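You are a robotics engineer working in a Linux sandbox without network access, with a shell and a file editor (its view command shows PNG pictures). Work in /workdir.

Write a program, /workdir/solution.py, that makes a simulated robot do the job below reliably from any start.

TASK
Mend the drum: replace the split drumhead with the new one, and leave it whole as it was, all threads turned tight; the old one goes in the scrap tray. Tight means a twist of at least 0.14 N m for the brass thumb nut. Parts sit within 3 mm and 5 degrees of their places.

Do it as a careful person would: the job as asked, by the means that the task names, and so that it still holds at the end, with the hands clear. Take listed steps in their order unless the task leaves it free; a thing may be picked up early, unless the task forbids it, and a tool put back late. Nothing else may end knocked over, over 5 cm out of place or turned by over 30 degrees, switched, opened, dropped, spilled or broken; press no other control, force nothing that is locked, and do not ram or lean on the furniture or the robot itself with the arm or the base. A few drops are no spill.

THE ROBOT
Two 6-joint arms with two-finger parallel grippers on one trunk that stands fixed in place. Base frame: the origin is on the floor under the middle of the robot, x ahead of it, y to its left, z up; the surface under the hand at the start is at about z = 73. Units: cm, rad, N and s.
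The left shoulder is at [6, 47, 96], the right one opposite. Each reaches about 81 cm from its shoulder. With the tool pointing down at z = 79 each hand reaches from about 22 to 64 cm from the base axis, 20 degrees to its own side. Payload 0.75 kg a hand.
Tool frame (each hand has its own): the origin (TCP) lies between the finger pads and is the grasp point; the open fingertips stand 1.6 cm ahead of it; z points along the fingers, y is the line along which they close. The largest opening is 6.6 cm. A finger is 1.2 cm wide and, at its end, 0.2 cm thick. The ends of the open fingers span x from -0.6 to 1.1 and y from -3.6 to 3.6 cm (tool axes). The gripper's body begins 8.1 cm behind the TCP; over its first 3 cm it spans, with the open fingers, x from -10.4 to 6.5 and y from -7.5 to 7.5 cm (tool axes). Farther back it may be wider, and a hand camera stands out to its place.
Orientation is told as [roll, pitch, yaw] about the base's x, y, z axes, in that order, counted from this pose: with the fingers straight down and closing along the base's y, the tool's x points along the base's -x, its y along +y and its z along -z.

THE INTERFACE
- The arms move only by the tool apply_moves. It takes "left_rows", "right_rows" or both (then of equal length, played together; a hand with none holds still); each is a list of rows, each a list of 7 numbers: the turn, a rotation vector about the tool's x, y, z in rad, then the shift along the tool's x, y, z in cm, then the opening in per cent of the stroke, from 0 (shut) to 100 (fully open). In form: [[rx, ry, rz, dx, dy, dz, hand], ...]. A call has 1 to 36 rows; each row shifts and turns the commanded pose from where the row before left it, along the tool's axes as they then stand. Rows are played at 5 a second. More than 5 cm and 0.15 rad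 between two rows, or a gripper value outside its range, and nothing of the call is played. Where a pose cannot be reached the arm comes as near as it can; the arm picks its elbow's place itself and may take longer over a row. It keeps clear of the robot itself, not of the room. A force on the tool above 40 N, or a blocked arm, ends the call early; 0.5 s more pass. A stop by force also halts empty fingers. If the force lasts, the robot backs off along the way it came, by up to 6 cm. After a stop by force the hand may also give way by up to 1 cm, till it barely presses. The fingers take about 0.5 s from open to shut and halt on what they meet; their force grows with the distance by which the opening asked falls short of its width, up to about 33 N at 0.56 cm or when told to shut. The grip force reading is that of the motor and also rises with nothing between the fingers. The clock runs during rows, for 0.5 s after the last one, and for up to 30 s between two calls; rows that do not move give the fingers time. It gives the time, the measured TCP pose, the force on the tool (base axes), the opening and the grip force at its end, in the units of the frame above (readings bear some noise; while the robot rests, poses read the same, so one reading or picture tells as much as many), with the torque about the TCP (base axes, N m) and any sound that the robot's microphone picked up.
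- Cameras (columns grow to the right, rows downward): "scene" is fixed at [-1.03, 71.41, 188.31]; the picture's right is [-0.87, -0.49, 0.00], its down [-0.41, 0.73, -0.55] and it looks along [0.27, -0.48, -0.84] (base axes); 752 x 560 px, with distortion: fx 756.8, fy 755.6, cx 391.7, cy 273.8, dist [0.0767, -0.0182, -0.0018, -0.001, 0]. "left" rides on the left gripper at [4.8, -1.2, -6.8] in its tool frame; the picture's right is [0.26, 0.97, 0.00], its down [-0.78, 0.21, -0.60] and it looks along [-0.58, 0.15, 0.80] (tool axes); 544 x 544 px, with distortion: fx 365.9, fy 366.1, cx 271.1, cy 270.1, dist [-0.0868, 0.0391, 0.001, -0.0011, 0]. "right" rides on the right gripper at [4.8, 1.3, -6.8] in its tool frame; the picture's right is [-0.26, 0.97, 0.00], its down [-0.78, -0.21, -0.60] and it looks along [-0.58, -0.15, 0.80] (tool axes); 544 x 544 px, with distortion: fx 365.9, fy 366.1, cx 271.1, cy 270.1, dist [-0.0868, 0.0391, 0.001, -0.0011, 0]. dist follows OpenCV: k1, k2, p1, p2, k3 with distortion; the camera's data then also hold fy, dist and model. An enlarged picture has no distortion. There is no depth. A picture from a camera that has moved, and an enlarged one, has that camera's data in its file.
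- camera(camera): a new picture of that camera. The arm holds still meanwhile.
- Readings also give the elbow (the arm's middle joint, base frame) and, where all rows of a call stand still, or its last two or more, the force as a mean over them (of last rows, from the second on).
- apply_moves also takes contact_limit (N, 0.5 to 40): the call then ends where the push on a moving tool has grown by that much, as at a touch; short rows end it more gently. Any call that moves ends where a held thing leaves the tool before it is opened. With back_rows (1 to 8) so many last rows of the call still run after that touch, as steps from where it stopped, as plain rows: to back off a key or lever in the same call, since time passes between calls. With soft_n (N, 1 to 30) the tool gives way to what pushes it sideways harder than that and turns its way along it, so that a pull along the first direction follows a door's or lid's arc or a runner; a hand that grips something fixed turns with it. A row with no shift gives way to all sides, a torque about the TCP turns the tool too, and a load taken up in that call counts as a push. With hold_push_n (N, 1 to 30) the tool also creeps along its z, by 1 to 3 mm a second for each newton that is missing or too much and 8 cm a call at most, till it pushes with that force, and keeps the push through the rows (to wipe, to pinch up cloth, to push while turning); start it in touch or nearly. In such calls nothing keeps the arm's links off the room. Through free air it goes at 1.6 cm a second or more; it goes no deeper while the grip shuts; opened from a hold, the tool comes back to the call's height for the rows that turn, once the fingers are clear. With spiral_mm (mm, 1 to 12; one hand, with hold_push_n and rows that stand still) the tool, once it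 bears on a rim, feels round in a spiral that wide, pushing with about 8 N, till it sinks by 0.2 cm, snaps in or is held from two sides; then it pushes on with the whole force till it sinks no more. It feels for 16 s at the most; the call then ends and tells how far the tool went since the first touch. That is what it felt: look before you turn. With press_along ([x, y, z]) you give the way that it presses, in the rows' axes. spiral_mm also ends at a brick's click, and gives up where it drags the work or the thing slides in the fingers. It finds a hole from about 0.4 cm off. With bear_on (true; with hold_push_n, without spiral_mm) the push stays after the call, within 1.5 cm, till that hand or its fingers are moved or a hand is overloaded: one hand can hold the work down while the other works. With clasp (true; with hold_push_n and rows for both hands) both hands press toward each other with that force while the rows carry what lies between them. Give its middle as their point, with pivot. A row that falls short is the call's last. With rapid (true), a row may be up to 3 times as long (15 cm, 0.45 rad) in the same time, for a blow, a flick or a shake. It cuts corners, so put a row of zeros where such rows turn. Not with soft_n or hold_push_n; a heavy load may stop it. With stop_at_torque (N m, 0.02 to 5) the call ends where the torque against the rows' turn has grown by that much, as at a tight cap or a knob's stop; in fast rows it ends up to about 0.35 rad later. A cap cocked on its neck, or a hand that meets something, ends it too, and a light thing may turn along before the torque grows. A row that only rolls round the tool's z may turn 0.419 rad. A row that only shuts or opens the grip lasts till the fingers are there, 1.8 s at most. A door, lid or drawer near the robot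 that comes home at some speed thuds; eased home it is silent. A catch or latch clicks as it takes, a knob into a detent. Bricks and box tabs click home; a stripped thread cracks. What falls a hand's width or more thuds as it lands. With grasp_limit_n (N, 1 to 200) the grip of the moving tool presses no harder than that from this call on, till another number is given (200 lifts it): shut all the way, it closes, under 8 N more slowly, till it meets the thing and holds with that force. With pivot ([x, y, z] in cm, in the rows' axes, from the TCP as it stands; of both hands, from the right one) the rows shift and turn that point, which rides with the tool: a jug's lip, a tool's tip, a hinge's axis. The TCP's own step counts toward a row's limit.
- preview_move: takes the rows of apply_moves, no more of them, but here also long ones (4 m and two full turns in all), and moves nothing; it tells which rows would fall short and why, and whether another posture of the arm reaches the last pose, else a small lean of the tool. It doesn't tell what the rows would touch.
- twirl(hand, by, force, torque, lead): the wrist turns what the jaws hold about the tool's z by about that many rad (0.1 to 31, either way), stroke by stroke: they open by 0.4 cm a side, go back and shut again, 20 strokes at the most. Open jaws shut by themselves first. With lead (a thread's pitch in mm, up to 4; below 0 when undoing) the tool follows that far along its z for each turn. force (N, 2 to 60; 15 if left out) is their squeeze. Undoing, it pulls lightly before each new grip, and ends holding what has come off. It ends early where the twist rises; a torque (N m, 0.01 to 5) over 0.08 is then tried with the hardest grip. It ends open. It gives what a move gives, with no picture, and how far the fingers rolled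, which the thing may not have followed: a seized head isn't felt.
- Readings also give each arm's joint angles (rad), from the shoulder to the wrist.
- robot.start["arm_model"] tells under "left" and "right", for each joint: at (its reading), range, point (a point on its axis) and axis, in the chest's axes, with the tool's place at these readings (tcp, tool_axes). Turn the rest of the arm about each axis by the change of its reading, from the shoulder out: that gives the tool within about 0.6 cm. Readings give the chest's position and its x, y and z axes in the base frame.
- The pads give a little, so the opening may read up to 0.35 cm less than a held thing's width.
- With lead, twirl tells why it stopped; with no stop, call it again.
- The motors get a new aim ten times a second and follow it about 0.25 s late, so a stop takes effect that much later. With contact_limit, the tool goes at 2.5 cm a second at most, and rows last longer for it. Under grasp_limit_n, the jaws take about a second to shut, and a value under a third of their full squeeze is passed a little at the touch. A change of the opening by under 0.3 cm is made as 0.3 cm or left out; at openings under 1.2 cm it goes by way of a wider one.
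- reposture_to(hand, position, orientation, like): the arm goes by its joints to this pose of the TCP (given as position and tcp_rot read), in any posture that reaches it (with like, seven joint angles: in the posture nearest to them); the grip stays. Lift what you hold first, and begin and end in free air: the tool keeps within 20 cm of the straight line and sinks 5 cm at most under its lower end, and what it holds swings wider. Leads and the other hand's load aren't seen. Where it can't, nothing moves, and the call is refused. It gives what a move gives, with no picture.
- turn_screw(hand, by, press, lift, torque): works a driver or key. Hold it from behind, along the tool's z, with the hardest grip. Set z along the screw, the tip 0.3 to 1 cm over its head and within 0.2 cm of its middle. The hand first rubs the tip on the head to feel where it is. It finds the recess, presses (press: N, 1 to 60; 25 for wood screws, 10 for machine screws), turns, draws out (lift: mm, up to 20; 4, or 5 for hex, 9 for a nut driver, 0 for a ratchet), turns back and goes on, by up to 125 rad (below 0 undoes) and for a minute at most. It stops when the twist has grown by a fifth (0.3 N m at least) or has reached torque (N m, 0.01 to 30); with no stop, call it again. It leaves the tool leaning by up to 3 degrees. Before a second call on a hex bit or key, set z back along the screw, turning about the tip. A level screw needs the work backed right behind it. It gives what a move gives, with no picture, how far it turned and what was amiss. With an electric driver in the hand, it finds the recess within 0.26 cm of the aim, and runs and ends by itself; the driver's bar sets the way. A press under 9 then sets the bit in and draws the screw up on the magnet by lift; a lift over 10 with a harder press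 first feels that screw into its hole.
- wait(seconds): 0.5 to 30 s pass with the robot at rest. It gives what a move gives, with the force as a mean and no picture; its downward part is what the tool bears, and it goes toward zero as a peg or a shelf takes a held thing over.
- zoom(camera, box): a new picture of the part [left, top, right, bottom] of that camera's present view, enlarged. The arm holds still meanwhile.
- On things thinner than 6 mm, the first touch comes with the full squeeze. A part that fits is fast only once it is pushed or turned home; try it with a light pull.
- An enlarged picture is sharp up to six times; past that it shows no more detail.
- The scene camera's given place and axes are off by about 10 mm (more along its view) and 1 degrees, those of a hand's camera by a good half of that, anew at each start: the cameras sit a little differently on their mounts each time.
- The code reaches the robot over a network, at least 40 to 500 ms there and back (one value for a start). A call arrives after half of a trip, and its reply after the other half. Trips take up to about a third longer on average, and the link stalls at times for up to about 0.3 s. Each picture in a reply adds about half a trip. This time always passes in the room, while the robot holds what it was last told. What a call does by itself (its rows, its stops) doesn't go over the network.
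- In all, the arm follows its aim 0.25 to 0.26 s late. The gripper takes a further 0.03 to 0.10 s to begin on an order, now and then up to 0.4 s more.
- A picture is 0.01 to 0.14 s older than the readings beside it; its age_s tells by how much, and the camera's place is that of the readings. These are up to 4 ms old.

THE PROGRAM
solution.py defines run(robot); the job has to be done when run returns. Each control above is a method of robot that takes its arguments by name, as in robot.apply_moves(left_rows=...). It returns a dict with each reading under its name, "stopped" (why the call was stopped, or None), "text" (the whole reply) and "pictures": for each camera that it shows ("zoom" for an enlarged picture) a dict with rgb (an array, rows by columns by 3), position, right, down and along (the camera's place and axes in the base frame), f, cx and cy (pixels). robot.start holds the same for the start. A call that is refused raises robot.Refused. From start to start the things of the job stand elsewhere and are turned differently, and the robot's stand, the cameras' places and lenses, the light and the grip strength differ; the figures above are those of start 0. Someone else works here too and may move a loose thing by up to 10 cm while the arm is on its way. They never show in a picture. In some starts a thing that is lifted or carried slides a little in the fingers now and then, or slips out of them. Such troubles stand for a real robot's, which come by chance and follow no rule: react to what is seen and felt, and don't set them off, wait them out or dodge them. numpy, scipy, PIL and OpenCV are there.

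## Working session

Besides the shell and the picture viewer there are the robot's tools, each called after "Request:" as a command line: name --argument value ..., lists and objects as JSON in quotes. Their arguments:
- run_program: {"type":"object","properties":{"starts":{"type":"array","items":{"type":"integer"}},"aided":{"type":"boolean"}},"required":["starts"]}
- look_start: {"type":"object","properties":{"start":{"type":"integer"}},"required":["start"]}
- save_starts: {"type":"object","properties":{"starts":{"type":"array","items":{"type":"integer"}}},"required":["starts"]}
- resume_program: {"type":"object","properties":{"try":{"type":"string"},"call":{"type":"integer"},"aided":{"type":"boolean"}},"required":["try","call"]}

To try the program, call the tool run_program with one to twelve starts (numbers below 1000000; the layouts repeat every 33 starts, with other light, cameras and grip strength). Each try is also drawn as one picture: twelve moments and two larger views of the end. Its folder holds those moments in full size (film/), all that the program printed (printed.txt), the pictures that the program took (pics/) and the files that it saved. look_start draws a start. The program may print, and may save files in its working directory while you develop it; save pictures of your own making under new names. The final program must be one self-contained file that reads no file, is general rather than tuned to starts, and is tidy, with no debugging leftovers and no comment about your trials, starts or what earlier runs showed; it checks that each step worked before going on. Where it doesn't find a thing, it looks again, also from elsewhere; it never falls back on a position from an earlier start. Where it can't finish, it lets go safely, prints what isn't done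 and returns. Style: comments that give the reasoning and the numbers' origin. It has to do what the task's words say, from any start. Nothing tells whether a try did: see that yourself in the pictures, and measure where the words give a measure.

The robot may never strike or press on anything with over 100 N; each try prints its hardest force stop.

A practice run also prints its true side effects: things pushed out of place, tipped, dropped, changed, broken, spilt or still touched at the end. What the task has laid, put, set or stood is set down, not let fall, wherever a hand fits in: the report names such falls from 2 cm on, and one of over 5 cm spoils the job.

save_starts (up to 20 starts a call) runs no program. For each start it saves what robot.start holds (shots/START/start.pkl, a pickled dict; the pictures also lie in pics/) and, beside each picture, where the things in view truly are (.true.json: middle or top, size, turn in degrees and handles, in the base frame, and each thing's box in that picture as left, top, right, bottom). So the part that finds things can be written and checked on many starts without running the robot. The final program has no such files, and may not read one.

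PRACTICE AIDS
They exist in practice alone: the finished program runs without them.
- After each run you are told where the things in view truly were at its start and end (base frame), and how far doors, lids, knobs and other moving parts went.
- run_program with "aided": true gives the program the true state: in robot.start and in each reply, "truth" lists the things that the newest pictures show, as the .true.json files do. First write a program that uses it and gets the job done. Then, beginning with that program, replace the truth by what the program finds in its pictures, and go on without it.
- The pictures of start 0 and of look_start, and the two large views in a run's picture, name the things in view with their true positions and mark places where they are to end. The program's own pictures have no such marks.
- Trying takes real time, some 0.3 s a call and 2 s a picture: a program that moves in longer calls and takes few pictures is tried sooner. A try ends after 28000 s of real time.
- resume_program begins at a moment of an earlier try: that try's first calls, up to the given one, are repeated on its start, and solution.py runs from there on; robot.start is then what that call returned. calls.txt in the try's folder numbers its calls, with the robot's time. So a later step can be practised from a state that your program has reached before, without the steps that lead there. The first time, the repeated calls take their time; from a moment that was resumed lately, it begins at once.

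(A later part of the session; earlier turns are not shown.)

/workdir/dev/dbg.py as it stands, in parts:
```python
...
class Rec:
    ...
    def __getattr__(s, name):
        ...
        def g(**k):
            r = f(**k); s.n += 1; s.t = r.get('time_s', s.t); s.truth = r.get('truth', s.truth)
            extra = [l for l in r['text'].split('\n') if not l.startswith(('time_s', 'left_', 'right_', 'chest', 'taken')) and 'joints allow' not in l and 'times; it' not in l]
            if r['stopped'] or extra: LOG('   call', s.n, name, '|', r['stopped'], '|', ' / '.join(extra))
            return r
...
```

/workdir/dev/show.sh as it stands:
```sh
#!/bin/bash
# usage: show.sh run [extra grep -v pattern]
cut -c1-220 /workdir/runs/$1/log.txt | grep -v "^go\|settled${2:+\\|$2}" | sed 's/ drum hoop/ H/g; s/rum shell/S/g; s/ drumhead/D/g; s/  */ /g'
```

```bash
cd /workdir && dev/show.sh 048_start5 '^cal\|   settled' | tail -42 | cut -c1-200; for s in 0 3 6; do echo "=== $s"; grep -n "^####\|!!\|held\|call \|stood" runs/048_start$s/log.txt | cut -c1-170; done
```

```text
######## look over the table 0
bench [43.442 -0.39 ] [ 46.044 -32.882] [42.516 30.826] 22.0 -69.5 70.0
== checkpoint 44 t 99.0 STEP look over the table
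######## take the nuts off 99.0
#### nut 2 left 99.0
[1] close 0.92 378 [-0.008 -0.092 -0.081 0.002 0.001 -0. ]
[2] close 0.84 206 [ 0.162 0.208 -0.027 0.002 -0.002 -0. ]
 nut 2 0.88 109 lift 0.022 in tool [ 0.238 -0.06 3.014] [35.5, 6.1, 79.5] y-70.0 t0 [43.4, -0.6, 76.2] y-70.0 t0
[3] close 0.9 148 [ 0.071 0.078 0.025 0.001 -0.001 0.013]
 break 0.013 [0.11, 0.29, -0.07] S [43.4, -0.6, 76.2] y-70.0 t0
[4] close 0.84 193 [-0.03 0.111 -0.016 0.001 -0.001 0.016]
 nut 2 0.95 99 lift 0.127 in tool [0.387 0.081 2.425] [35.3, 6.1, 79.6] y-99.0 t0 [43.5, -0.3, 76.2] y-68.0 t0
[5] close 0.89 203 [-0.029 0.142 -0.018 0.001 -0.002 0.031]
 nut 2 0.93 102 lift 0.231 in tool [0.266 0.269 3.158] [35.0, 5.9, 79.7] y-126.0 t0 [43.4, -0.2, 76.2] y-66.0 t0
[6] close 0.9 215 [-0.018 0.032 0.003 -0. -0.001 0.002]
 nut 2 0.92 108 lift 0.331 in tool [-0.013 0.058 3.136] [34.9, 5.9, 79.8] y-152.0 t0 [43.4, -0.2, 76.2] y-66.0 t0
[7] close 0.91 207 [ 0.009 0.147 -0.039 -0.001 -0.003 0.01 ]
 nut 2 0.94 103 lift 0.43 in tool [0.088 0.113 2.655] [34.8, 6.0, 79.9] y-180.0 t0 [43.3, 0.0, 76.2] y-66.0 t0
[8] close 0.92 212 [-0.037 0.006 -0.031 -0.001 -0.002 -0.005]
 nut 2 0.95 108 lift 0.528 in tool [0.03 0.024 2.49 ] [34.9, 6.0, 80.0] y152.0 t0 [43.3, 0.0, 76.2] y-66.0 t0
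[9] held 0.94 109 [0.033 0. 2.49 ] -> [ 0.023 -0.014 2.449]
[10] close 0.73 92 [-0.114 0.703 0.021 0. 0. -0.001]
== checkpoint 94 t 184.5 nut 2 off
#### nut 3 right 184.5
[11] close 0.23 461 [-0.031 0.919 0.056 0.001 -0.001 -0.093]
[12] locate drum 0.14 486 [ 9.832 9.713 0.063 -0.002 0.009 0.36 ]
[13] locate drum 0.14 490 [10.036 6.648 0.067 0. -0.001 -0.423]
 call 103 apply_moves | None | heard: thud
[14] locate drum 0.11 410 [ 5.966 -3.839 0.008 -0.001 0.001 0.468]
[15] locate drum 0.16 467 [ 8.723 7.057 -0.008 0.003 0.002 -0.298]
=== 0
1:######## look over the table 0
17:######## take the nuts off 103.6
18:#### nut 4 right 103.6
45:[10] held 0.92 109 [ 0.004 -0.     2.329] -> [-0.044  0.005  2.302]
48:[12] held 0.94 109 [-0.044  0.005  2.302] -> [-0.052  0.004  2.312]
52:stood [ 34.125 -19.806  73.   ] [34.3, -19.6, 74.2] y-25.0 t0
54:#### nut 3 right 200.9
81:[23] held 0.92 109 [-0.057 -0.     2.64 ] -> [-0.102  0.002  2.563]
84:[25] held 0.94 109 [-0.102  0.002  2.563] -> [-0.101  0.008  2.562]
88:stood [ 29.018 -15.865  73.   ] [29.2, -15.7, 74.2] y-61.0 t0
90:#### nut 2 left 296.1
118:[36] held 0.96 109 [0.02  0.    2.333] -> [-0.067  0.024  2.345]
121:[38] held 0.91 109 [-0.067  0.024  2.345] -> [-0.052  0.02   2.328]
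125:stood [30.018  9.759 73.   ] [30.0, 10.1, 74.2] y-19.0 t0
127:#### nut 5 right 388.7
155:[49] held 0.89 109 [-0.051  0.     2.624] -> [-0.043 -0.001  2.594]
158:[51] held 0.93 109 [-0.043 -0.001  2.594] -> [-0.063 -0.01   2.626]
162:stood [ 50.246 -21.799  73.   ] [50.5, -21.4, 74.2] y6.0 t0
178:#### nut 1 left 506.8
203:[65] held 0.82 109 [0.028 0.    2.514] -> [-0.101 -0.008  2.455]
207:#### nut 0 left 582.5
218:[71] held 0.94 109 [-0.091 -0.     2.507] -> [-0.318  0.042  2.559]
221:[73] held 0.97 109 [-0.318  0.042  2.559] -> [-0.314  0.038  2.567]
225:stood [51.155 26.943 73.   ] [50.9, 27.4, 74.2] y-49.0 t0
228:######## lift the hoop off 623.0
237:   call 352 apply_moves | stopped in row 4 (left hand): the force on the tool passed its limit at 56 N (the readings are from after the stop); the commanded pose is n
238:   call 353 apply_moves | stopped in row 9 (left hand): the force on the tool passed its limit at 42 N (the readings are from after the stop); the commanded pose is n
240:   call 354 apply_moves | None | stops so far: 2, the hardest at 56 N
241:   call 355 apply_moves | None | stops so far: 2, the hardest at 56 N
243:######## lay the split head in the scrap tray 647.8
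245:   call 356 apply_moves | None | stops so far: 2, the hardest at 56 N
248:   call 358 apply_moves | None | stops so far: 2, the hardest at 56 N
251:   call 360 apply_moves | None | stops so far: 2, the hardest at 56 N
254:   call 362 apply_moves | None | stops so far: 2, the hardest at 56 N
256:   call 363 apply_moves | None | stops so far: 2, the hardest at 56 N
259:   call 365 apply_moves | None | stops so far: 2, the hardest at 56 N
261:   call 366 apply_moves | None | stops so far: 2, the hardest at 56 N
=== 3
1:######## look over the table 0
17:######## take the nuts off 106.2
18:#### nut 4 right 106.2
45:[10] held 0.91 108 [0.019 0.    2.483] -> [-0.013  0.     2.463]
48:[12] held 0.94 108 [-0.013  0.     2.463] -> [0.001 0.008 2.438]
52:stood [ 30.99  -21.624  73.   ] [31.0, -21.5, 74.2] y1.0 t0
54:#### nut 3 right 213.1
81:[23] held 0.91 108 [-0.022  0.     2.481] -> [-0.041  0.003  2.457]
84:[25] held 0.94 108 [-0.041  0.003  2.457] -> [-0.031  0.004  2.445]
88:stood [ 50.26  -25.663  73.   ] [50.3, -25.4, 74.2] y-4.0 t0
90:#### nut 5 right 312.0
117:[36] held 0.91 108 [0.093 0.    2.541] -> [ 0.093 -0.005  2.502]
120:[38] held 0.96 108 [ 0.093 -0.005  2.502] -> [0.092 0.    2.494]
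124:stood [ 54.943 -28.804  73.   ] [55.0, -28.5, 74.2] y21.0 t0
126:#### nut 2 right 405.9
156:[50] held 0.89 108 [ 0.037 -0.     2.562] -> [0.091 0.    2.384]
159:[52] held 0.9 108 [0.091 0.    2.384] -> [ 0.076 -0.008  2.405]
163:stood [ 51.051 -32.75   73.   ] [51.1, -32.5, 74.2] y-9.0 t0
179:#### nut 1 left 542.5
192:!! unscrew failed 2.04
193:#### nut 1 left 571.0
221:[73] held 0.84 109 [0.12  0.    2.436] -> [-0.14  -0.027  2.573]
225:#### nut 0 left 669.9
237:!! unscrew failed 2.04
238:#### nut 0 left 692.4
243:!! unscrew failed 3.04
244:#### nut 0 left 706.0
252:!! unscrew failed 2.08
253:#### nut 0 left 726.7
258:!! unscrew failed 3.08
259:#### nut 0 left 741.1
267:!! unscrew failed 2.06
268:#### nut 0 left 760.4
276:!! unscrew failed 2.04
277:#### nut 0 left 779.6
290:[97] held 0.84 109 [ 0.081 -0.     2.478] -> [-0.083 -0.002  2.33 ]
293:[99] held 0.86 109 [-0.083 -0.002  2.33 ] -> [-0.101 -0.003  2.351]
297:stood [54.225 24.778 73.   ] [53.8, 25.3, 74.2] y68.0 t0
300:######## lift the hoop off 835.8
309:   call 472 apply_moves | stopped in row 4 (left hand): the force on the tool passed its limit at 45 N (the readings are from after the stop); the commanded pose is n
310:   call 473 apply_moves | stopped in row 13 (left hand): the force on the tool passed its limit at 40 N (the readings are from after the stop); the commanded pose is 
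312:   call 474 apply_moves | None | stops so far: 2, the hardest at 45 N
313:   call 475 apply_moves | None | stops so far: 2, the hardest at 45 N
315:######## lay the split head in the scrap tray 864.0
317:   call 476 apply_moves | None | stops so far: 2, the hardest at 45 N
320:   call 478 apply_moves | None | stops so far: 2, the hardest at 45 N
323:   call 480 apply_moves | None | stops so far: 2, the hardest at 45 N
326:   call 482 apply_moves | None | stops so far: 2, the hardest at 45 N
328:   call 483 apply_moves | None | stops so far: 2, the hardest at 45 N
331:   call 485 apply_moves | None | stops so far: 2, the hardest at 45 N
333:   call 486 apply_moves | None | stops so far: 2, the hardest at 45 N
=== 6
1:######## look over the table 0
17:######## take the nuts off 110.1
18:#### nut 4 right 110.1
42:[9] held 0.82 108 [ 0.06  -0.     2.363] -> [ 0.06  -0.008  2.252]
45:   call 85 apply_moves | stopped in row 20 (right hand): the force on the tool passed its limit at 51 N (the readings are from after the stop); the commanded pose is n
47:#### nut 5 right 200.3
49:   call 87 apply_moves | None | stops so far: 1, the hardest at 51 N
52:   call 89 apply_moves | None | stops so far: 1, the hardest at 51 N
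55:   call 91 apply_moves | None | stops so far: 1, the hardest at 51 N
57:   call 93 apply_moves | None | stops so far: 1, the hardest at 51 N
58:   call 94 apply_moves | None | stops so far: 1, the hardest at 51 N
60:   call 95 apply_moves | None | stops so far: 1, the hardest at 51 N
64:   call 97 apply_moves | None | stops so far: 1, the hardest at 51 N
65:   call 98 apply_moves | None | stops so far: 1, the hardest at 51 N
68:   call 100 apply_moves | None | stops so far: 1, the hardest at 51 N
69:   call 101 apply_moves | None | stops so far: 1, the hardest at 51 N
70:   call 102 apply_moves | None | stops so far: 1, the hardest at 51 N
73:   call 104 apply_moves | None | stops so far: 1, the hardest at 51 N
75:   call 105 apply_moves | None | stops so far: 1, the hardest at 51 N
76:   call 106 apply_moves | None | stops so far: 1, the hardest at 51 N
77:   call 107 apply_moves | None | stops so far: 1, the hardest at 51 N
78:   call 108 apply_moves | None | stops so far: 1, the hardest at 51 N
82:   call 110 apply_moves | None | stops so far: 1, the hardest at 51 N
83:   call 111 apply_moves | None | stops so far: 1, the hardest at 51 N
84:   call 112 apply_moves | None | stops so far: 1, the hardest at 51 N
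85:   call 113 apply_moves | None | stops so far: 1, the hardest at 51 N
89:   call 115 apply_moves | None | stops so far: 1, the hardest at 51 N
90:   call 116 apply_moves | None | stops so far: 1, the hardest at 51 N
91:   call 117 apply_moves | None | stops so far: 1, the hardest at 51 N
92:   call 118 apply_moves | None | stops so far: 1, the hardest at 51 N
95:   call 120 apply_moves | None | stops so far: 1, the hardest at 51 N
96:   call 121 apply_moves | None | stops so far: 1, the hardest at 51 N
98:   call 122 apply_moves | None | stops so far: 1, the hardest at 51 N
99:   call 123 apply_moves | None | stops so far: 1, the hardest at 51 N
100:   call 124 apply_moves | None | stops so far: 1, the hardest at 51 N
101:   call 125 apply_moves | None | stops so far: 1, the hardest at 51 N
104:   call 127 apply_moves | None | stops so far: 1, the hardest at 51 N
106:   call 128 apply_moves | None | stops so far: 1, the hardest at 51 N
107:   call 129 apply_moves | None | stops so far: 1, the hardest at 51 N
108:   call 130 apply_moves | None | stops so far: 1, the hardest at 51 N
109:   call 131 apply_moves | None | stops so far: 1, the hardest at 51 N
113:   call 133 apply_moves | None | stops so far: 1, the hardest at 51 N
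114:   call 134 apply_moves | None | stops so far: 1, the hardest at 51 N
115:   call 135 apply_moves | None | stops so far: 1, the hardest at 51 N
116:[22] held 0.9 108 [ 0.008 -0.     2.45 ] -> [-0.005  0.003  2.385]
119:   call 137 apply_moves | None | stops so far: 1, the hardest at 51 N
120:[24] held 0.95 108 [-0.005  0.003  2.385] -> [-0.006  0.006  2.387]
121:   call 139 apply_moves | None | stops so far: 1, the hardest at 51 N
122:   call 140 apply_moves | None | stops so far: 1, the hardest at 51 N
123:   call 141 apply_moves | None | stops so far: 1, the hardest at 51 N
124:   call 142 apply_moves | None | stops so far: 1, the hardest at 51 N
127:   call 143 apply_moves | None | stops so far: 1, the hardest at 51 N
128:   call 144 apply_moves | None | stops so far: 1, the hardest at 51 N
130:stood [ 51.95  -26.642  73.   ] [51.8, -27.1, 74.2] y30.0 t0
132:#### nut 3 right 306.1
134:   call 146 apply_moves | None | stops so far: 1, the hardest at 51 N
136:   call 148 apply_moves | None | stops so far: 1, the hardest at 51 N
137:   call 149 apply_moves | None | stops so far: 1, the hardest at 51 N
139:   call 150 apply_moves | None | stops so far: 1, the hardest at 51 N
143:   call 152 apply_moves | None | stops so far: 1, the hardest at 51 N
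144:   call 153 apply_moves | None | stops so far: 1, the hardest at 51 N
147:   call 155 apply_moves | None | stops so far: 1, the hardest at 51 N
148:   call 156 apply_moves | None | stops so far: 1, the hardest at 51 N
149:   call 157 apply_moves | None | stops so far: 1, the hardest at 51 N
152:   call 159 apply_moves | None | stops so far: 1, the hardest at 51 N
154:   call 160 apply_moves | None | stops so far: 1, the hardest at 51 N
155:   call 161 apply_moves | None | stops so far: 1, the hardest at 51 N
156:   call 162 apply_moves | None | stops so far: 1, the hardest at 51 N
157:   call 163 apply_moves | None | stops so far: 1, the hardest at 51 N
160:   call 165 apply_moves | None | stops so far: 1, the hardest at 51 N
161:   call 166 apply_moves | None | stops so far: 1, the hardest at 51 N
163:   call 167 apply_moves | None | stops so far: 1, the hardest at 51 N
164:   call 168 apply_moves | None | stops so far: 1, the hardest at 51 N
165:   call 169 apply_moves | None | stops so far: 1, the hardest at 51 N
166:   call 170 apply_moves | None | stops so far: 1, the hardest at 51 N
170:   call 172 apply_moves | None | stops so far: 1, the hardest at 51 N
171:   call 173 apply_moves | None | stops so far: 1, the hardest at 51 N
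172:   call 174 apply_moves | None | stops so far: 1, the hardest at 51 N
173:   call 175 apply_moves | None | stops so far: 1, the hardest at 51 N
176:   call 177 apply_moves | None | stops so far: 1, the hardest at 51 N
177:   call 178 apply_moves | None | stops so far: 1, the hardest at 51 N
179:   call 179 apply_moves | None | stops so far: 1, the hardest at 51 N
180:   call 180 apply_moves | None | stops so far: 1, the hardest at 51 N
181:   call 181 apply_moves | None | stops so far: 1, the hardest at 51 N
182:   call 182 apply_moves | None | stops so far: 1, the hardest at 51 N
185:   call 184 apply_moves | None | stops so far: 1, the hardest at 51 N
186:   call 185 apply_moves | None | stops so far: 1, the hardest at 51 N
188:   call 186 apply_moves | None | stops so far: 1, the hardest at 51 N
189:   call 187 apply_moves | None | stops so far: 1, the hardest at 51 N
190:   call 188 apply_moves | None | stops so far: 1, the hardest at 51 N
191:   call 189 apply_moves | None | stops so far: 1, the hardest at 51 N
194:   call 191 apply_moves | None | stops so far: 1, the hardest at 51 N
196:   call 192 apply_moves | None | stops so far: 1, the hardest at 51 N
197:   call 193 apply_moves | None | stops so far: 1, the hardest at 51 N
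198:   call 194 apply_moves | None | stops so far: 1, the hardest at 51 N
199:[35] held 0.89 108 [-0.088 -0.     2.598] -> [ 0.053 -0.008  2.429]
202:   call 196 apply_moves | None | stops so far: 1, the hardest at 51 N
203:[37] held 0.98 108 [ 0.053 -0.008  2.429] -> [ 0.051 -0.003  2.595]
204:   call 198 apply_moves | None | stops so far: 1, the hardest at 51 N
205:   call 199 apply_moves | None | stops so far: 1, the hardest at 51 N
206:   call 200 apply_moves | None | stops so far: 1, the hardest at 51 N
209:   call 201 apply_moves | None | stops so far: 1, the hardest at 51 N
210:   call 202 apply_moves | None | stops so far: 1, the hardest at 51 N
212:stood [ 30.235 -35.796  73.   ] [30.1, -36.2, 74.2] y-46.0 t0
214:#### nut 2 right 417.2
216:   call 204 apply_moves | None | stops so far: 1, the hardest at 51 N
218:   call 206 apply_moves | None | stops so far: 1, the hardest at 51 N
219:   call 207 apply_moves | None | stops so far: 1, the hardest at 51 N
221:   call 208 apply_moves | None | stops so far: 1, the hardest at 51 N
224:   call 210 apply_moves | None | stops so far: 1, the hardest at 51 N
225:   call 211 apply_moves | None | stops so far: 1, the hardest at 51 N
226:   call 212 apply_moves | None | stops so far: 1, the hardest at 51 N
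228:   call 213 apply_moves | None | stops so far: 1, the hardest at 51 N
229:   call 214 apply_moves | None | stops so far: 1, the hardest at 51 N
232:   call 216 apply_moves | None | stops so far: 1, the hardest at 51 N
233:   call 217 apply_moves | None | stops so far: 1, the hardest at 51 N
234:   call 218 apply_moves | None | stops so far: 1, the hardest at 51 N
238:   call 220 apply_moves | None | stops so far: 1, the hardest at 51 N
239:   call 221 apply_moves | None | stops so far: 1, the hardest at 51 N
240:   call 222 apply_moves | None | stops so far: 1, the hardest at 51 N
241:   call 223 apply_moves | None | stops so far: 1, the hardest at 51 N
244:   call 225 apply_moves | None | stops so far: 1, the hardest at 51 N
246:   call 226 apply_moves | None | stops so far: 1, the hardest at 51 N
247:   call 227 apply_moves | None | stops so far: 1, the hardest at 51 N
248:   call 228 apply_moves | None | stops so far: 1, the hardest at 51 N
249:   call 229 apply_moves | None | stops so far: 1, the hardest at 51 N
253:   call 231 apply_moves | None | stops so far: 1, the hardest at 51 N
254:   call 232 apply_moves | None | stops so far: 1, the hardest at 51 N
255:   call 233 apply_moves | None | stops so far: 1, the hardest at 51 N
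256:   call 234 apply_moves | None | stops so far: 1, the hardest at 51 N
260:   call 236 apply_moves | None | stops so far: 1, the hardest at 51 N
261:   call 237 apply_moves | None | stops so far: 1, the hardest at 51 N
262:   call 238 apply_moves | None | stops so far: 1, the hardest at 51 N
263:   call 239 apply_moves | None | stops so far: 1, the hardest at 51 N
266:   call 241 apply_moves | None | stops so far: 1, the hardest at 51 N
267:   call 242 apply_moves | None | stops so far: 1, the hardest at 51 N
269:   call 243 apply_moves | None | stops so far: 1, the hardest at 51 N
270:   call 244 apply_moves | None | stops so far: 1, the hardest at 51 N
271:   call 245 apply_moves | None | stops so far: 1, the hardest at 51 N
272:   call 246 apply_moves | None | stops so far: 1, the hardest at 51 N
276:   call 248 apply_moves | None | stops so far: 1, the hardest at 51 N
277:   call 249 apply_moves | None | stops so far: 1, the hardest at 51 N
278:   call 250 apply_moves | None | stops so far: 1, the hardest at 51 N
279:   call 251 apply_moves | None | stops so far: 1, the hardest at 51 N
282:   call 253 apply_moves | None | stops so far: 1, the hardest at 51 N
283:   call 254 apply_moves | None | stops so far: 1, the hardest at 51 N
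285:   call 255 apply_moves | None | stops so far: 1, the hardest at 51 N
286:   call 256 apply_moves | None | stops so far: 1, the hardest at 51 N
287:   call 257 apply_moves | None | stops so far: 1, the hardest at 51 N
288:[49] held 0.87 108 [-0.114 -0.     2.536] -> [-0.051 -0.01   2.531]
291:   call 259 apply_moves | None | stops so far: 1, the hardest at 51 N
292:[51] held 0.95 108 [-0.051 -0.01   2.531] -> [-0.071  0.     2.55 ]
293:   call 261 apply_moves | None | stops so far: 1, the hardest at 51 N
294:   call 262 apply_moves | None | stops so far: 1, the hardest at 51 N
297:   call 263 apply_moves | None | stops so far: 1, the hardest at 51 N
298:   call 264 apply_moves | None | stops so far: 1, the hardest at 51 N
300:stood [ 32.014 -40.954  73.   ] [31.8, -41.4, 74.2] y-86.0 t0
302:#### nut 0 right 535.2
304:   call 266 apply_moves | None | stops so far: 1, the hardest at 51 N
306:   call 268 apply_moves | None | stops so far: 1, the hardest at 51 N
307:   call 269 apply_moves | None | stops so far: 1, the hardest at 51 N
309:   call 270 apply_moves | None | stops so far: 1, the hardest at 51 N
313:   call 272 apply_moves | None | stops so far: 1, the hardest at 51 N
314:   call 273 apply_moves | None | stops so far: 1, the hardest at 51 N
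317:   call 275 apply_moves | None | stops so far: 1, the hardest at 51 N
318:   call 276 apply_moves | None | stops so far: 1, the hardest at 51 N
319:   call 277 apply_moves | None | stops so far: 1, the hardest at 51 N
322:   call 279 apply_moves | None | stops so far: 1, the hardest at 51 N
324:   call 280 apply_moves | None | stops so far: 1, the hardest at 51 N
325:   call 281 apply_moves | None | stops so far: 1, the hardest at 51 N
326:   call 282 apply_moves | None | stops so far: 1, the hardest at 51 N
327:   call 283 apply_moves | None | stops so far: 1, the hardest at 51 N
331:   call 285 apply_moves | None | stops so far: 1, the hardest at 51 N
332:   call 286 apply_moves | None | stops so far: 1, the hardest at 51 N
333:   call 287 apply_moves | None | stops so far: 1, the hardest at 51 N
334:   call 288 apply_moves | None | stops so far: 1, the hardest at 51 N
338:   call 290 apply_moves | None | stops so far: 1, the hardest at 51 N
339:   call 291 apply_moves | None | stops so far: 1, the hardest at 51 N
340:   call 292 apply_moves | None | stops so far: 1, the hardest at 51 N
341:   call 293 apply_moves | None | stops so far: 1, the hardest at 51 N
345:   call 295 apply_moves | None | stops so far: 1, the hardest at 51 N
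346:   call 296 apply_moves | None | stops so far: 1, the hardest at 51 N
347:   call 297 apply_moves | None | stops so far: 1, the hardest at 51 N
348:   call 298 apply_moves | None | stops so far: 1, the hardest at 51 N
352:   call 300 apply_moves | None | stops so far: 1, the hardest at 51 N
353:   call 301 apply_moves | None | stops so far: 1, the hardest at 51 N
354:   call 302 apply_moves | None | stops so far: 1, the hardest at 51 N
355:   call 303 apply_moves | None | stops so far: 1, the hardest at 51 N
359:   call 305 apply_moves | None | stops so far: 1, the hardest at 51 N
360:   call 306 apply_moves | None | stops so far: 1, the hardest at 51 N
361:   call 307 apply_moves | None | stops so far: 1, the hardest at 51 N
362:[62] held 0.93 108 [ 0.077 -0.     2.489] -> [ 0.029 -0.001  2.504]
365:   call 309 apply_moves | None | stops so far: 1, the hardest at 51 N
366:[64] held 0.94 108 [ 0.029 -0.001  2.504] -> [0.029 0.002 2.491]
367:   call 311 apply_moves | None | stops so far: 1, the hardest at 51 N
368:   call 312 apply_moves | None | stops so far: 1, the hardest at 51 N
369:   call 313 apply_moves | None | stops so far: 1, the hardest at 51 N
372:   call 314 apply_moves | None | stops so far: 1, the hardest at 51 N
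373:   call 315 apply_moves | None | stops so far: 1, the hardest at 51 N
375:stood [ 58.477 -41.903  73.   ] [58.6, -43.3, 74.0] y-2.0 t71
377:#### nut 1 right 632.7
379:   call 317 apply_moves | None | stops so far: 1, the hardest at 51 N
380:   call 318 apply_moves | None | stops so far: 1, the hardest at 51 N
382:   call 320 apply_moves | None | stops so far: 1, the hardest at 51 N
383:   call 321 apply_moves | None | stops so far: 1, the hardest at 51 N
385:   call 322 apply_moves | None | stops so far: 1, the hardest at 51 N
388:   call 324 apply_moves | None | stops so far: 1, the hardest at 51 N
390:   call 325 apply_moves | None | stops so far: 1, the hardest at 51 N
391:   call 326 apply_moves | None | stops so far: 1, the hardest at 51 N
394:   call 328 apply_moves | None | stops so far: 1, the hardest at 51 N
395:   call 329 apply_moves | None | stops so far: 1, the hardest at 51 N
396:   call 330 apply_moves | None | stops so far: 1, the hardest at 51 N
399:   call 332 apply_moves | None | stops so far: 1, the hardest at 51 N
400:   call 333 apply_moves | None | stops so far: 1, the hardest at 51 N
402:   call 334 apply_moves | None | stops so far: 1, the hardest at 51 N
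403:   call 335 apply_moves | None | stops so far: 1, the hardest at 51 N
404:   call 336 apply_moves | None | stops so far: 1, the hardest at 51 N
405:   call 337 apply_moves | None | stops so far: 1, the hardest at 51 N
409:   call 339 apply_moves | None | stops so far: 1, the hardest at 51 N
410:   call 340 apply_moves | None | stops so far: 1, the hardest at 51 N
411:   call 341 apply_moves | None | stops so far: 1, the hardest at 51 N
412:   call 342 apply_moves | None | stops so far: 1, the hardest at 51 N
415:   call 344 apply_moves | None | stops so far: 1, the hardest at 51 N
416:   call 345 apply_moves | None | stops so far: 1, the hardest at 51 N
418:   call 346 apply_moves | None | stops so far: 1, the hardest at 51 N
419:   call 347 apply_moves | None | stops so far: 1, the hardest at 51 N
420:   call 348 apply_moves | None | stops so far: 1, the hardest at 51 N
421:   call 349 apply_moves | None | stops so far: 1, the hardest at 51 N
424:   call 351 apply_moves | None | stops so far: 1, the hardest at 51 N
425:   call 352 apply_moves | None | stops so far: 1, the hardest at 51 N
427:   call 353 apply_moves | None | stops so far: 1, the hardest at 51 N
428:   call 354 apply_moves | None | stops so far: 1, the hardest at 51 N
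429:   call 355 apply_moves | None | stops so far: 1, the hardest at 51 N
430:   call 356 apply_moves | None | stops so far: 1, the hardest at 51 N
433:   call 358 apply_moves | None | stops so far: 1, the hardest at 51 N
434:   call 359 apply_moves | None | stops so far: 1, the hardest at 51 N
436:   call 360 apply_moves | None | stops so far: 1, the hardest at 51 N
437:   call 361 apply_moves | None | stops so far: 1, the hardest at 51 N
438:   call 362 apply_moves | None | stops so far: 1, the hardest at 51 N
439:   call 363 apply_moves | None | stops so far: 1, the hardest at 51 N
443:   call 365 apply_moves | None | stops so far: 1, the hardest at 51 N
444:   call 366 apply_moves | None | stops so far: 1, the hardest at 51 N
445:   call 367 apply_moves | None | stops so far: 1, the hardest at 51 N
446:[75] held 0.88 108 [ 0.089 -0.     2.394] -> [ 0.048 -0.006  2.386]
449:   call 369 apply_moves | None | stops so far: 1, the hardest at 51 N
450:[77] held 0.95 108 [ 0.048 -0.006  2.386] -> [ 0.055 -0.003  2.381]
451:   call 371 apply_moves | None | stops so far: 1, the hardest at 51 N
452:   call 372 apply_moves | None | stops so far: 1, the hardest at 51 N
455:   call 373 apply_moves | None | stops so far: 1, the hardest at 51 N
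456:   call 374 apply_moves | None | stops so far: 1, the hardest at 51 N
458:stood [ 34.978 -45.944  73.   ] [34.8, -46.4, 74.2] y8.0 t0
461:######## lift the hoop off 741.3
463:   call 376 apply_moves | None | stops so far: 1, the hardest at 51 N
466:   call 378 apply_moves | None | stops so far: 1, the hardest at 51 N
468:   call 380 apply_moves | None | stops so far: 1, the hardest at 51 N
470:   call 381 apply_moves | None | stops so far: 1, the hardest at 51 N
472:   call 382 apply_moves | None | stops so far: 1, the hardest at 51 N
473:   call 383 apply_moves | None | stops so far: 1, the hardest at 51 N
476:   call 384 apply_moves | None | stops so far: 1, the hardest at 51 N
477:   call 385 apply_moves | stopped in row 4 (right hand): the force on the tool passed its limit at 50 N (the readings are from after the stop); the commanded pose is 
478:   call 386 apply_moves | stopped in row 12 (right hand): the force on the tool passed its limit at 40 N (the readings are from after the stop); the commanded pose is
480:   call 387 apply_moves | None | stops so far: 3, the hardest at 51 N
481:   call 388 apply_moves | None | stops so far: 3, the hardest at 51 N
483:######## lay the split head in the scrap tray 770.6
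485:   call 389 apply_moves | None | stops so far: 3, the hardest at 51 N
487:   call 390 apply_moves | None | stops so far: 3, the hardest at 51 N
490:   call 392 apply_moves | None | stops so far: 3, the hardest at 51 N
492:   call 393 apply_moves | None | stops so far: 3, the hardest at 51 N
495:   call 395 apply_moves | None | stops so far: 3, the hardest at 51 N
498:   call 397 apply_moves | None | stops so far: 3, the hardest at 51 N
500:   call 398 apply_moves | None | stops so far: 3, the hardest at 51 N
503:   call 400 apply_moves | None | stops so far: 3, the hardest at 51 N
505:   call 401 apply_moves | None | stops so far: 3, the hardest at 51 N
```

```bash
cd /workdir && sed -i "s/'chest', 'taken'))/'chest', 'taken', 'stops so far'))/" dev/dbg.py && sed -i 's/"^go\\|settled/"^go\\|None | stops so far\\|settled/' dev/show.sh && cat dev/show.sh && dev/show.sh 048_start3 '^cal' | sed -n '/nut 1 left 542/,/lift the hoop/p' | cut -c1-150 | head -70
```

```text
#!/bin/bash
# usage: show.sh run [extra grep -v pattern]
cut -c1-220 /workdir/runs/$1/log.txt | grep -v "^go\|None | stops so far\|settled${2:+\\|$2}" | sed 's/ drum hoop/ H/g; s/rum shell/S/g; s/ drumhead/D/g; s/  */ /g'
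#### nut 1 left 542.5
[58] close 0.92 296 [-0.049 0.161 0.131 -0. 0.002 -0.004]
[59] close 0.77 206 [-0.138 -0.206 0.021 0.002 -0.001 0. ]
 nut 1 0.92 109 lift 0.026 in tool [0.696 0.006 2.529] [32.7, 1.8, 79.5] y-5.0 t0 [41.2, -4.3, 76.2] y-5.0 t0
[60] close 0.77 168 [ 2.22 -0.978 0.081 0.003 0. 0.229]
 break 0.229 [0.17, 0.16, -0.1] S [42.3, -2.1, 76.2] y8.0 t0
[61] close 0.69 167 [ 3.492 -1.229 0.228 0.005 -0.001 0.369]
 break 0.369 [0.28, 0.19, -0.1] S [42.6, -1.0, 76.3] y16.0 t1
[62] close 0.61 174 [ 4.345 -1.288 0.056 0.001 0. 0.47 ]
!! unscrew failed 2.04
#### nut 1 left 571.0
[63] close 0.56 322 [ 2.871 -0.8 -0.084 0.002 -0.004 0.303]
[64] locate drum 0.87 324 [ 4.524 -1.203 -0.028 -0.006 0.01 0.469]
[65] close 0.86 297 [ 0.026 0.178 0.119 -0.001 0.004 0. ]
[66] close 0.76 198 [-0.214 -0.132 0.026 0.002 0.001 0.001]
 nut 1 0.88 108 lift 0.048 in tool [0.465 0.054 2.8 ] [32.5, 1.5, 79.5] y35.0 t0 [42.8, 0.0, 76.2] y22.0 t0
[67] close 0.79 174 [ 0.017 -0.073 0.043 0.002 0.001 -0.001]
 break -0.001 [-0.24, -0.11, -0.05] S [42.8, 0.0, 76.2] y22.0 t0
[68] close 0.87 194 [-0.005 0.043 -0.018 0.001 0.002 0.008]
 nut 1 0.93 108 lift 0.156 in tool [-0.042 0.083 2.878] [32.6, 1.4, 79.6] y5.0 t0 [42.9, 0.0, 76.2] y22.0 t0
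[69] close 0.84 196 [ 0.009 -0.012 -0.02 0.001 0.003 -0.003]
 nut 1 0.92 108 lift 0.265 in tool [ 0.166 -0.004 2.796] [32.6, 1.5, 79.7] y-24.0 t0 [42.9, 0.0, 76.2] y22.0 t0
[70] close 0.86 198 [-0.013 0.12 -0.032 0. 0.003 0.004]
 nut 1 0.94 108 lift 0.371 in tool [0.016 0.003 2.898] [32.5, 1.4, 79.8] y-54.0 t0 [42.8, 0.0, 76.2] y22.0 t0
[71] close 0.92 178 [ 0.021 -0.055 -0.068 -0. 0.004 -0. ]
 nut 1 0.94 109 lift 0.465 in tool [-0.038 0.016 2.067] [32.5, 1.4, 79.9] y-86.0 t0 [42.8, 0.0, 76.2] y22.0 t0
[72] close 0.89 190 [ 0.052 -0.018 -0.059 -0.001 0.003 -0.008]
 nut 1 0.93 104 lift 0.565 in tool [0.018 0.141 2.276] [32.5, 1.6, 80.0] y-115.0 t0 [42.8, 0.0, 76.2] y22.0 t0
[73] held 0.84 109 [0.12 0. 2.436] -> [-0.14 -0.027 2.573]
[74] close 0.8 59 [ 0.468 0.015 0.043 0.001 -0. -0.005]
== checkpoint 353 t 669.9 nut 1 off
#### nut 0 left 669.9
[75] close 0.05 270 [-0.61 -2.599 0.007 -0. -0. 0.08 ]
[76] locate drum 0.96 185 [ 7.552 3.278 -0.047 0.001 -0.002 0.495]
[77] close 0.82 305 [-0.021 0.092 0.107 0.004 -0.012 -0.003]
[78] close 0.63 216 [-0.053 -0.422 0.252 -0.001 -0.003 0.047]
 nut 0 0.87 109 lift 0.011 in tool [-0.027 0.152 2.977] [29.0, 12.8, 80.0] y59.0 t0 [36.9, 6.1, 76.2] y-10.0 t0
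[79] close 0.56 178 [ 0.069 0.772 0.12 -0.001 -0.003 -0.066]
!! unscrew failed 2.04
#### nut 0 left 692.4
[80] close 0.85 296 [ 0.085 0.446 0.128 0.003 -0.012 -0.047]
[81] close 0.62 207 [-0.02 -0.437 0.186 -0.001 -0.003 0.048]
!! unscrew failed 3.04
#### nut 0 left 706.0
[82] close 0.87 289 [-0. 0.026 0.119 0.002 -0.011 -0.001]
[83] close 0.65 214 [-0.053 -0.447 0.241 -0.001 -0.004 0.048]
 nut 0 0.92 109 lift 0.023 in tool [0.093 0.121 2.932] [28.9, 12.8, 80.0] y82.0 t0 [36.9, 6.1, 76.2] y-10.0 t0
[84] close 0.58 143 [ 0.49 3.151 0.164 -0. -0.003 -0.307]
!! unscrew failed 2.08
#### nut 0 left 726.7
[85] close 0.83 301 [ 0.085 0.42 0.117 0.003 -0.012 -0.048]
[86] close 0.57 212 [ 0.001 -0.409 0.172 -0.001 -0.003 0.047]
!! unscrew failed 3.08
#### nut 0 left 741.1
[87] close 0.81 291 [-0.007 0.012 0.113 0.002 -0.011 -0. ]
[88] close 0.63 213 [-0.048 -0.438 0.261 0. -0.004 0.046]
 nut 0 0.89 109 lift 0.036 in tool [-0.029 0.048 2.683] [28.9, 12.8, 80.0] y104.0 t0 [36.9, 6.1, 76.2] y-10.0 t0
[89] close 0.56 200 [-0.183 0.371 0.061 0.002 -0. -0.091]
!! unscrew failed 2.06
#### nut 0 left 760.4
[90] close 0.83 300 [ 0.031 0.404 0.126 0.003 -0.011 -0.046]
[91] close 0.63 216 [-0.014 -0.43 0.224 -0.001 -0.003 0.047]
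 nut 0 0.9 109 lift 0.046 in tool [-0.03 0.093 3.029] [29.0, 12.8, 80.0] y127.0 t0 [36.9, 6.1, 76.2] y-10.0 t0
[92] close 0.53 176 [ 0.065 0.767 0.136 0. -0.002 -0.077]
!! unscrew failed 2.04
#### nut 0 left 779.6
[93] close 0.81 304 [ 0.071 0.442 0.118 0.003 -0.012 -0.053]
[94] close 0.65 215 [-0.049 -0.452 0.223 -0.001 -0.003 0.047]
 nut 0 0.87 109 lift 0.057 in tool [0.024 0.1 3.072] [29.0, 12.9, 80.0] y148.0 t0 [36.9, 6.1, 76.2] y-10.0 t0
[95] close 0.64 216 [ 0.03 0.022 0.174 -0.001 -0.002 0.001]
```

```bash
cd /workdir && for s in 2 4 7 9 10 12; do echo "== $s"; dev/show.sh 048_start$s | sed -n '/lay the split/,/^lifted/p' | grep -v "locate\|^plan" | cut -c1-190; done; grep -c "unscrew failed" runs/048_*/log.txt | tr '\n' ' '
```

```text
== 2
######## lay the split head in the scrap tray 764.5
old head left -1 -1.5945767489139073 -1.4541407486547713
[90] close 0.93 191 [-0.064 -0.12 -0.035 -0.001 -0.002 0.003]
edge 2.15 [ 0.018 -0.098 0.112 -0.004 -0.007 0.004] D [37.1, -44.5, 77.5] y-104.0 t0 ; D [41.9, -21.7, 78.0] y-102.0 t0 ; S [41.9, -21.7, 76.2] y-102.0 t0
raised 1.39 [ 0.282 0.098 0.126 -0.004 0.005 0.005] D [37.1, -44.5, 77.5] y-104.0 t0 ; D [41.8, -21.8, 79.5] y-101.0 t12 ; S [41.8, -21.5, 76.2] y-102.0 t0
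 call 435 apply_moves | stopped in row 7 (left hand): the held thing left the tool; the commanded pose is now the measured one | stopped in row 7 (left hand): the held thing left the tool; t
lifted 0.0 D [37.1, -44.5, 77.5] y-104.0 t0 ; D [41.8, -22.3, 78.8] y-101.0 t9 ; S [41.8, -20.3, 76.2] y-101.0 t0
== 4
######## lay the split head in the scrap tray 779.8
old head left 1 -2.0546128193122146 0.43505919477858135
[88] close 0.96 301 [ 0.131 -0.044 -0.002 -0.002 0.003 -0.001]
edge 2.07 [ 0.179 0.113 0.003 -0.002 0.006 0.005] D [41.8, -38.7, 77.5] y-112.0 t0 ; D [35.1, -13.3, 78.0] y-52.0 t0 ; S [35.1, -13.3, 76.2] y-51.0 t0
raised 1.36 [-0.08 0.205 0.207 -0.002 -0.003 0.008] D [41.8, -38.7, 77.5] y-112.0 t0 ; D [34.9, -13.5, 79.6] y-50.0 t12 ; S [35.1, -13.3, 76.2] y-51.0 t0
 call 446 apply_moves | stopped in row 7 (left hand): the held thing left the tool; the commanded pose is now the measured one | stopped in row 7 (left hand): the held thing left the tool; t
lifted 0.0 D [41.8, -38.7, 77.5] y-112.0 t0 ; D [34.7, -13.9, 78.8] y-50.0 t8 ; S [35.3, -12.6, 76.2] y-51.0 t0
== 7
######## lay the split head in the scrap tray 812.6
old head left 1 -1.9016409450177558 0.5199676400751161
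[89] close 0.97 290 [ 0.063 -0.071 -0.008 -0.003 -0.01 0.001]
edge 2.07 [ 0.068 0.1 0.01 0.002 -0.006 0.002] D [44.8, -36.9, 77.5] y-97.0 t0 ; D [40.1, -11.2, 78.0] y-115.0 t0 ; S [40.2, -11.2, 76.2] y-115.0 t0
raised 1.39 [-0.155 -0.046 0.175 0.005 0. -0.001] D [44.8, -36.9, 77.5] y-97.0 t0 ; D [40.1, -11.3, 79.5] y-113.0 t12 ; S [40.2, -11.1, 76.2] y-114.0 t0
 call 436 apply_moves | stopped in row 7 (left hand): the held thing left the tool; the commanded pose is now the measured one | stopped in row 7 (left hand): the held thing left the tool; t
lifted 0.0 D [44.8, -36.9, 77.5] y-97.0 t0 ; D [39.8, -12.0, 78.8] y-113.0 t8 ; S [40.3, -10.5, 76.2] y-114.0 t0 ; oden rest [44.8, -36.9, 75.5] y-97.0 t0
== 9
######## lay the split head in the scrap tray 736.2
old head left 1 -2.1136748101950413 0.5200195463343201
[88] close 0.86 266 [ 0.076 -0.132 0.141 -0.005 -0.009 -0.009]
edge 2.08 [ 0.026 0.09 -0.039 -0.003 0. 0.008] D [39.4, -34.8, 77.5] y-59.0 t0 ; D [38.7, -5.1, 78.1] y166.0 t0 ; S [38.6, -5.0, 76.2] y167.0 t0
raised 1.38 [ 0.039 -0.031 0.175 0.001 -0.006 0. ] D [39.4, -34.8, 77.5] y-59.0 t0 ; D [38.6, -5.3, 79.5] y166.0 t12 ; S [38.6, -5.0, 76.2] y167.0 t0
 call 428 apply_moves | stopped in row 6 (left hand): the held thing left the tool; the commanded pose is now the measured one | stopped in row 6 (left hand): the held thing left the tool; t
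lifted 0.0 D [39.4, -34.8, 77.5] y-59.0 t0 ; D [37.8, -6.0, 78.8] y166.0 t8 ; S [38.8, -4.5, 76.2] y166.0 t0
== 10
######## lay the split head in the scrap tray 712.2
old head left -1 -1.3752418229747887 -1.5839968334982726
[89] close 0.94 140 [-0.049 -0.158 -0.067 -0.008 -0.008 -0.005]
edge 2.18 [ 0.122 -0.209 0.087 0.009 -0.002 0. ] D [40.2, -39.5, 77.5] y-81.0 t0 ; D [41.5, -19.8, 78.0] y-67.0 t0 ; S [41.6, -19.8, 76.2] y-67.0 t0
raised 1.41 [ 0.187 0.01 0.189 -0.008 0.008 0.001] D [40.2, -39.5, 77.5] y-81.0 t0 ; D [41.5, -19.8, 79.4] y-67.0 t11 ; S [41.5, -19.6, 76.2] y-67.0 t0
lifted 1.1 D [40.2, -39.5, 77.5] y-81.0 t0 ; D [41.5, -19.2, 82.4] y-66.0 t24 ; S [41.3, -18.9, 76.2] y-67.0 t0
== checkpoint 465 t 753.5 STEP lay the split head in the scrap tray
######## seat the new head 753.5
new head right 1 1.0400000669109692 1.967396707487461
[92] close 0.98 88 [ 0.026 0.116 -0.133 -0. -0.001 -0. ]
edge 2.53 [-0.078 0.138 0.044 0.002 -0.004 0.003] D [40.2, -39.5, 77.5] y-81.0 t0 ; D [38.7, 8.7, 74.1] y-93.0 t0 ; S [41.3, -18.8, 76.2] y-67.0 t0
raised 1.38 [ 0.043 -0.045 0.284 -0.003 0.005 -0.002] D [40.2, -39.5, 78.5] y-80.0 t11 ; D [38.7, 8.7, 74.1] y-93.0 t0 ; S [41.3, -18.8, 76.2] y-67.0 t0
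lifted 1.28 D [39.9, -40.0, 83.0] y-80.0 t17 ; D [38.7, 8.7, 74.1] y-93.0 t0 ; S [41.3, -18.8, 76.2] y-67.0 t0 ; oden rest [40.2, -39.5, 75.5] y-81.0 t0
== 12
######## lay the split head in the scrap tray 918.1
old head left 1 -1.8901678524296832 0.4390328864307572
[88] close 0.97 271 [-0.069 0.209 0.069 0.004 0.014 -0.008]
edge 2.17 [-0.043 -0.045 0.045 -0.003 -0.006 0.012] D [40.1, -32.0, 77.5] y-53.0 t0 ; D [42.6, -1.1, 78.0] y0.0 t0 ; S [42.6, -1.1, 76.2] y0.0 t0
raised 1.39 [-0.104 0.073 0.07 0.01 -0.002 -0.005] D [40.1, -32.0, 77.5] y-53.0 t0 ; D [42.6, -1.3, 79.6] y0.0 t13 ; S [42.6, -1.1, 76.2] y0.0 t0
lifted 1.34 D [40.1, -32.0, 77.5] y-53.0 t0 ; D [42.7, -1.0, 83.6] y0.0 t16 ; S [42.6, -0.9, 76.2] y0.0 t0 ; oden rest [40.1, -32.0, 75.5] y-53.0 t0
== checkpoint 448 t 986.5 STEP lay the split head in the scrap tray
######## seat the new head 986.5
new head right 1 1.1699949324984529 2.100839870903786
[91] close 1.0 97 [ 0.094 0.098 -0.389 -0. 0.001 0. ]
edge 2.47 [-0.252 0.178 -0.073 0.005 -0.001 -0.011] D [40.2, -32.0, 77.5] y-53.0 t0 ; D [48.3, 30.4, 74.1] y133.0 t0 ; S [42.6, -0.9, 76.2] y0.0 t0
raised 1.38 [ 0.004 0.017 0.094 0.002 0.001 -0.002] D [40.0, -32.2, 78.5] y-53.0 t12 ; D [48.3, 30.4, 74.1] y133.0 t0 ; S [42.6, -0.9, 76.2] y0.0 t0
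lifted 1.25 D [39.5, -32.4, 82.7] y-52.0 t18 ; D [48.3, 30.4, 74.1] y133.0 t0 ; S [42.6, -0.9, 76.2] y0.0 t0 ; oden rest [40.1, -32.0, 75.5] y-53.0 t0
runs/048_start0/log.txt:0 runs/048_start1/log.txt:0 runs/048_start10/log.txt:0 runs/048_start12/log.txt:0 runs/048_start2/log.txt:0 runs/048_start3/log.txt:7 runs/048_start4/log.txt:0 runs/048_start5/log.txt:0 runs/048_start6/log.txt:0 runs/048_start7/log.txt:0 runs/048_start8/log.txt:0 runs/048_start9/log.txt:0 
```

```bash
cd /workdir && for s in 0 1 2 3 4 6 7 8 9 10 12; do echo -n "$s: "; grep "   break" runs/048_start$s/log.txt | sed 's/[][,]//g' | awk '{printf "%s(%s) ", $2,$5}'; echo; done; echo; for s in 0 1 2 3 4 6 7 8 9 10 12; do echo -n "$s: "; dev/show.sh 048_start$s | sed -n '1,/lift the hoop/p' | grep "^ nut\|held" | awk '/nut/{l=$6} /held/{if(l!="")printf "%s ", l; l=""}'; echo; done; grep -l "EDGE_FORCE\|force" dev/e1*.py | tr '\n' ' '
```

```text
0: 0.006(-0.14) -0.0(-0.08) -0.003(-0.1) 0.012(-0.23) 0.097(-0.11) 
1: 0.013(-0.05) 0.006(-0.18) -0.008(-0.19) 0.018(-0.09) 0.011(-0.16) 0.008(-0.18) 
2: 0.008(-0.11) -0.001(-0.15) 0.005(-0.14) 0.011(-0.12) 0.003(-0.17) 0.03(-0.16) 
3: 0.0(-0.07) 0.008(-0.12) 0.004(-0.18) 0.004(-0.06) 0.229(-0.1) 0.369(-0.1) -0.001(-0.05) 
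4: -0.002(-0.19) 0.012(-0.17) -0.001(-0.13) 0.026(-0.2) 0.04(-0.12) 0.049(-0.16) 
6: 0.012(0.01) 0.011(-0.15) 0.006(-0.08) 0.017(-0.15) 0.016(-0.16) 0.007(-0.1) 
7: -0.005(-0.11) -0.003(-0.12) 0.011(-0.17) 0.014(-0.17) -0.0(-0.2) 0.005(-0.13) 
8: -0.006(-0.15) -0.002(-0.03) -0.001(-0.06) 0.03(-0.1) 0.011(-0.06) 0.016(-0.14) 
9: 0.002(-0.05) 0.008(-0.21) -0.002(-0.15) 0.026(-0.15) 0.037(-0.12) -0.003(-0.08) 
10: 0.002(-0.2) 0.01(-0.12) 0.004(-0.09) 0.034(-0.23) 0.003(-0.04) 0.015(-0.18) 
12: 0.003(-0.12) 0.003(-0.19) 0.012(-0.06) 0.004(0.0) 0.015(-0.19) 0.03(-0.14) 

0: 0.605 0.549 0.587 0.546 0.537 0.533 
1: 0.624 0.571 0.605 0.534 0.551 0.539 
2: 0.614 0.611 0.553 0.595 0.535 0.544 
3: 0.607 0.558 0.538 0.588 0.565 0.541 
4: 0.612 0.531 0.607 0.532 0.589 0.609 0.618 
6: 0.534 0.572 0.56 0.592 0.583 0.548 
7: 0.542 0.617 0.567 0.565 0.543 0.62 0.577 
8: 0.548 0.615 0.554 0.6 0.578 0.542 0.538 0.63 
9: 0.597 0.551 0.617 0.538 0.598 0.598 
10: 0.613 0.582 0.591 0.611 0.585 0.579 
12: 0.617 0.563 0.547 0.546 0.587 0.584 
dev/e11.py dev/e12.py dev/e13.py dev/e14.py dev/e18.py 
```

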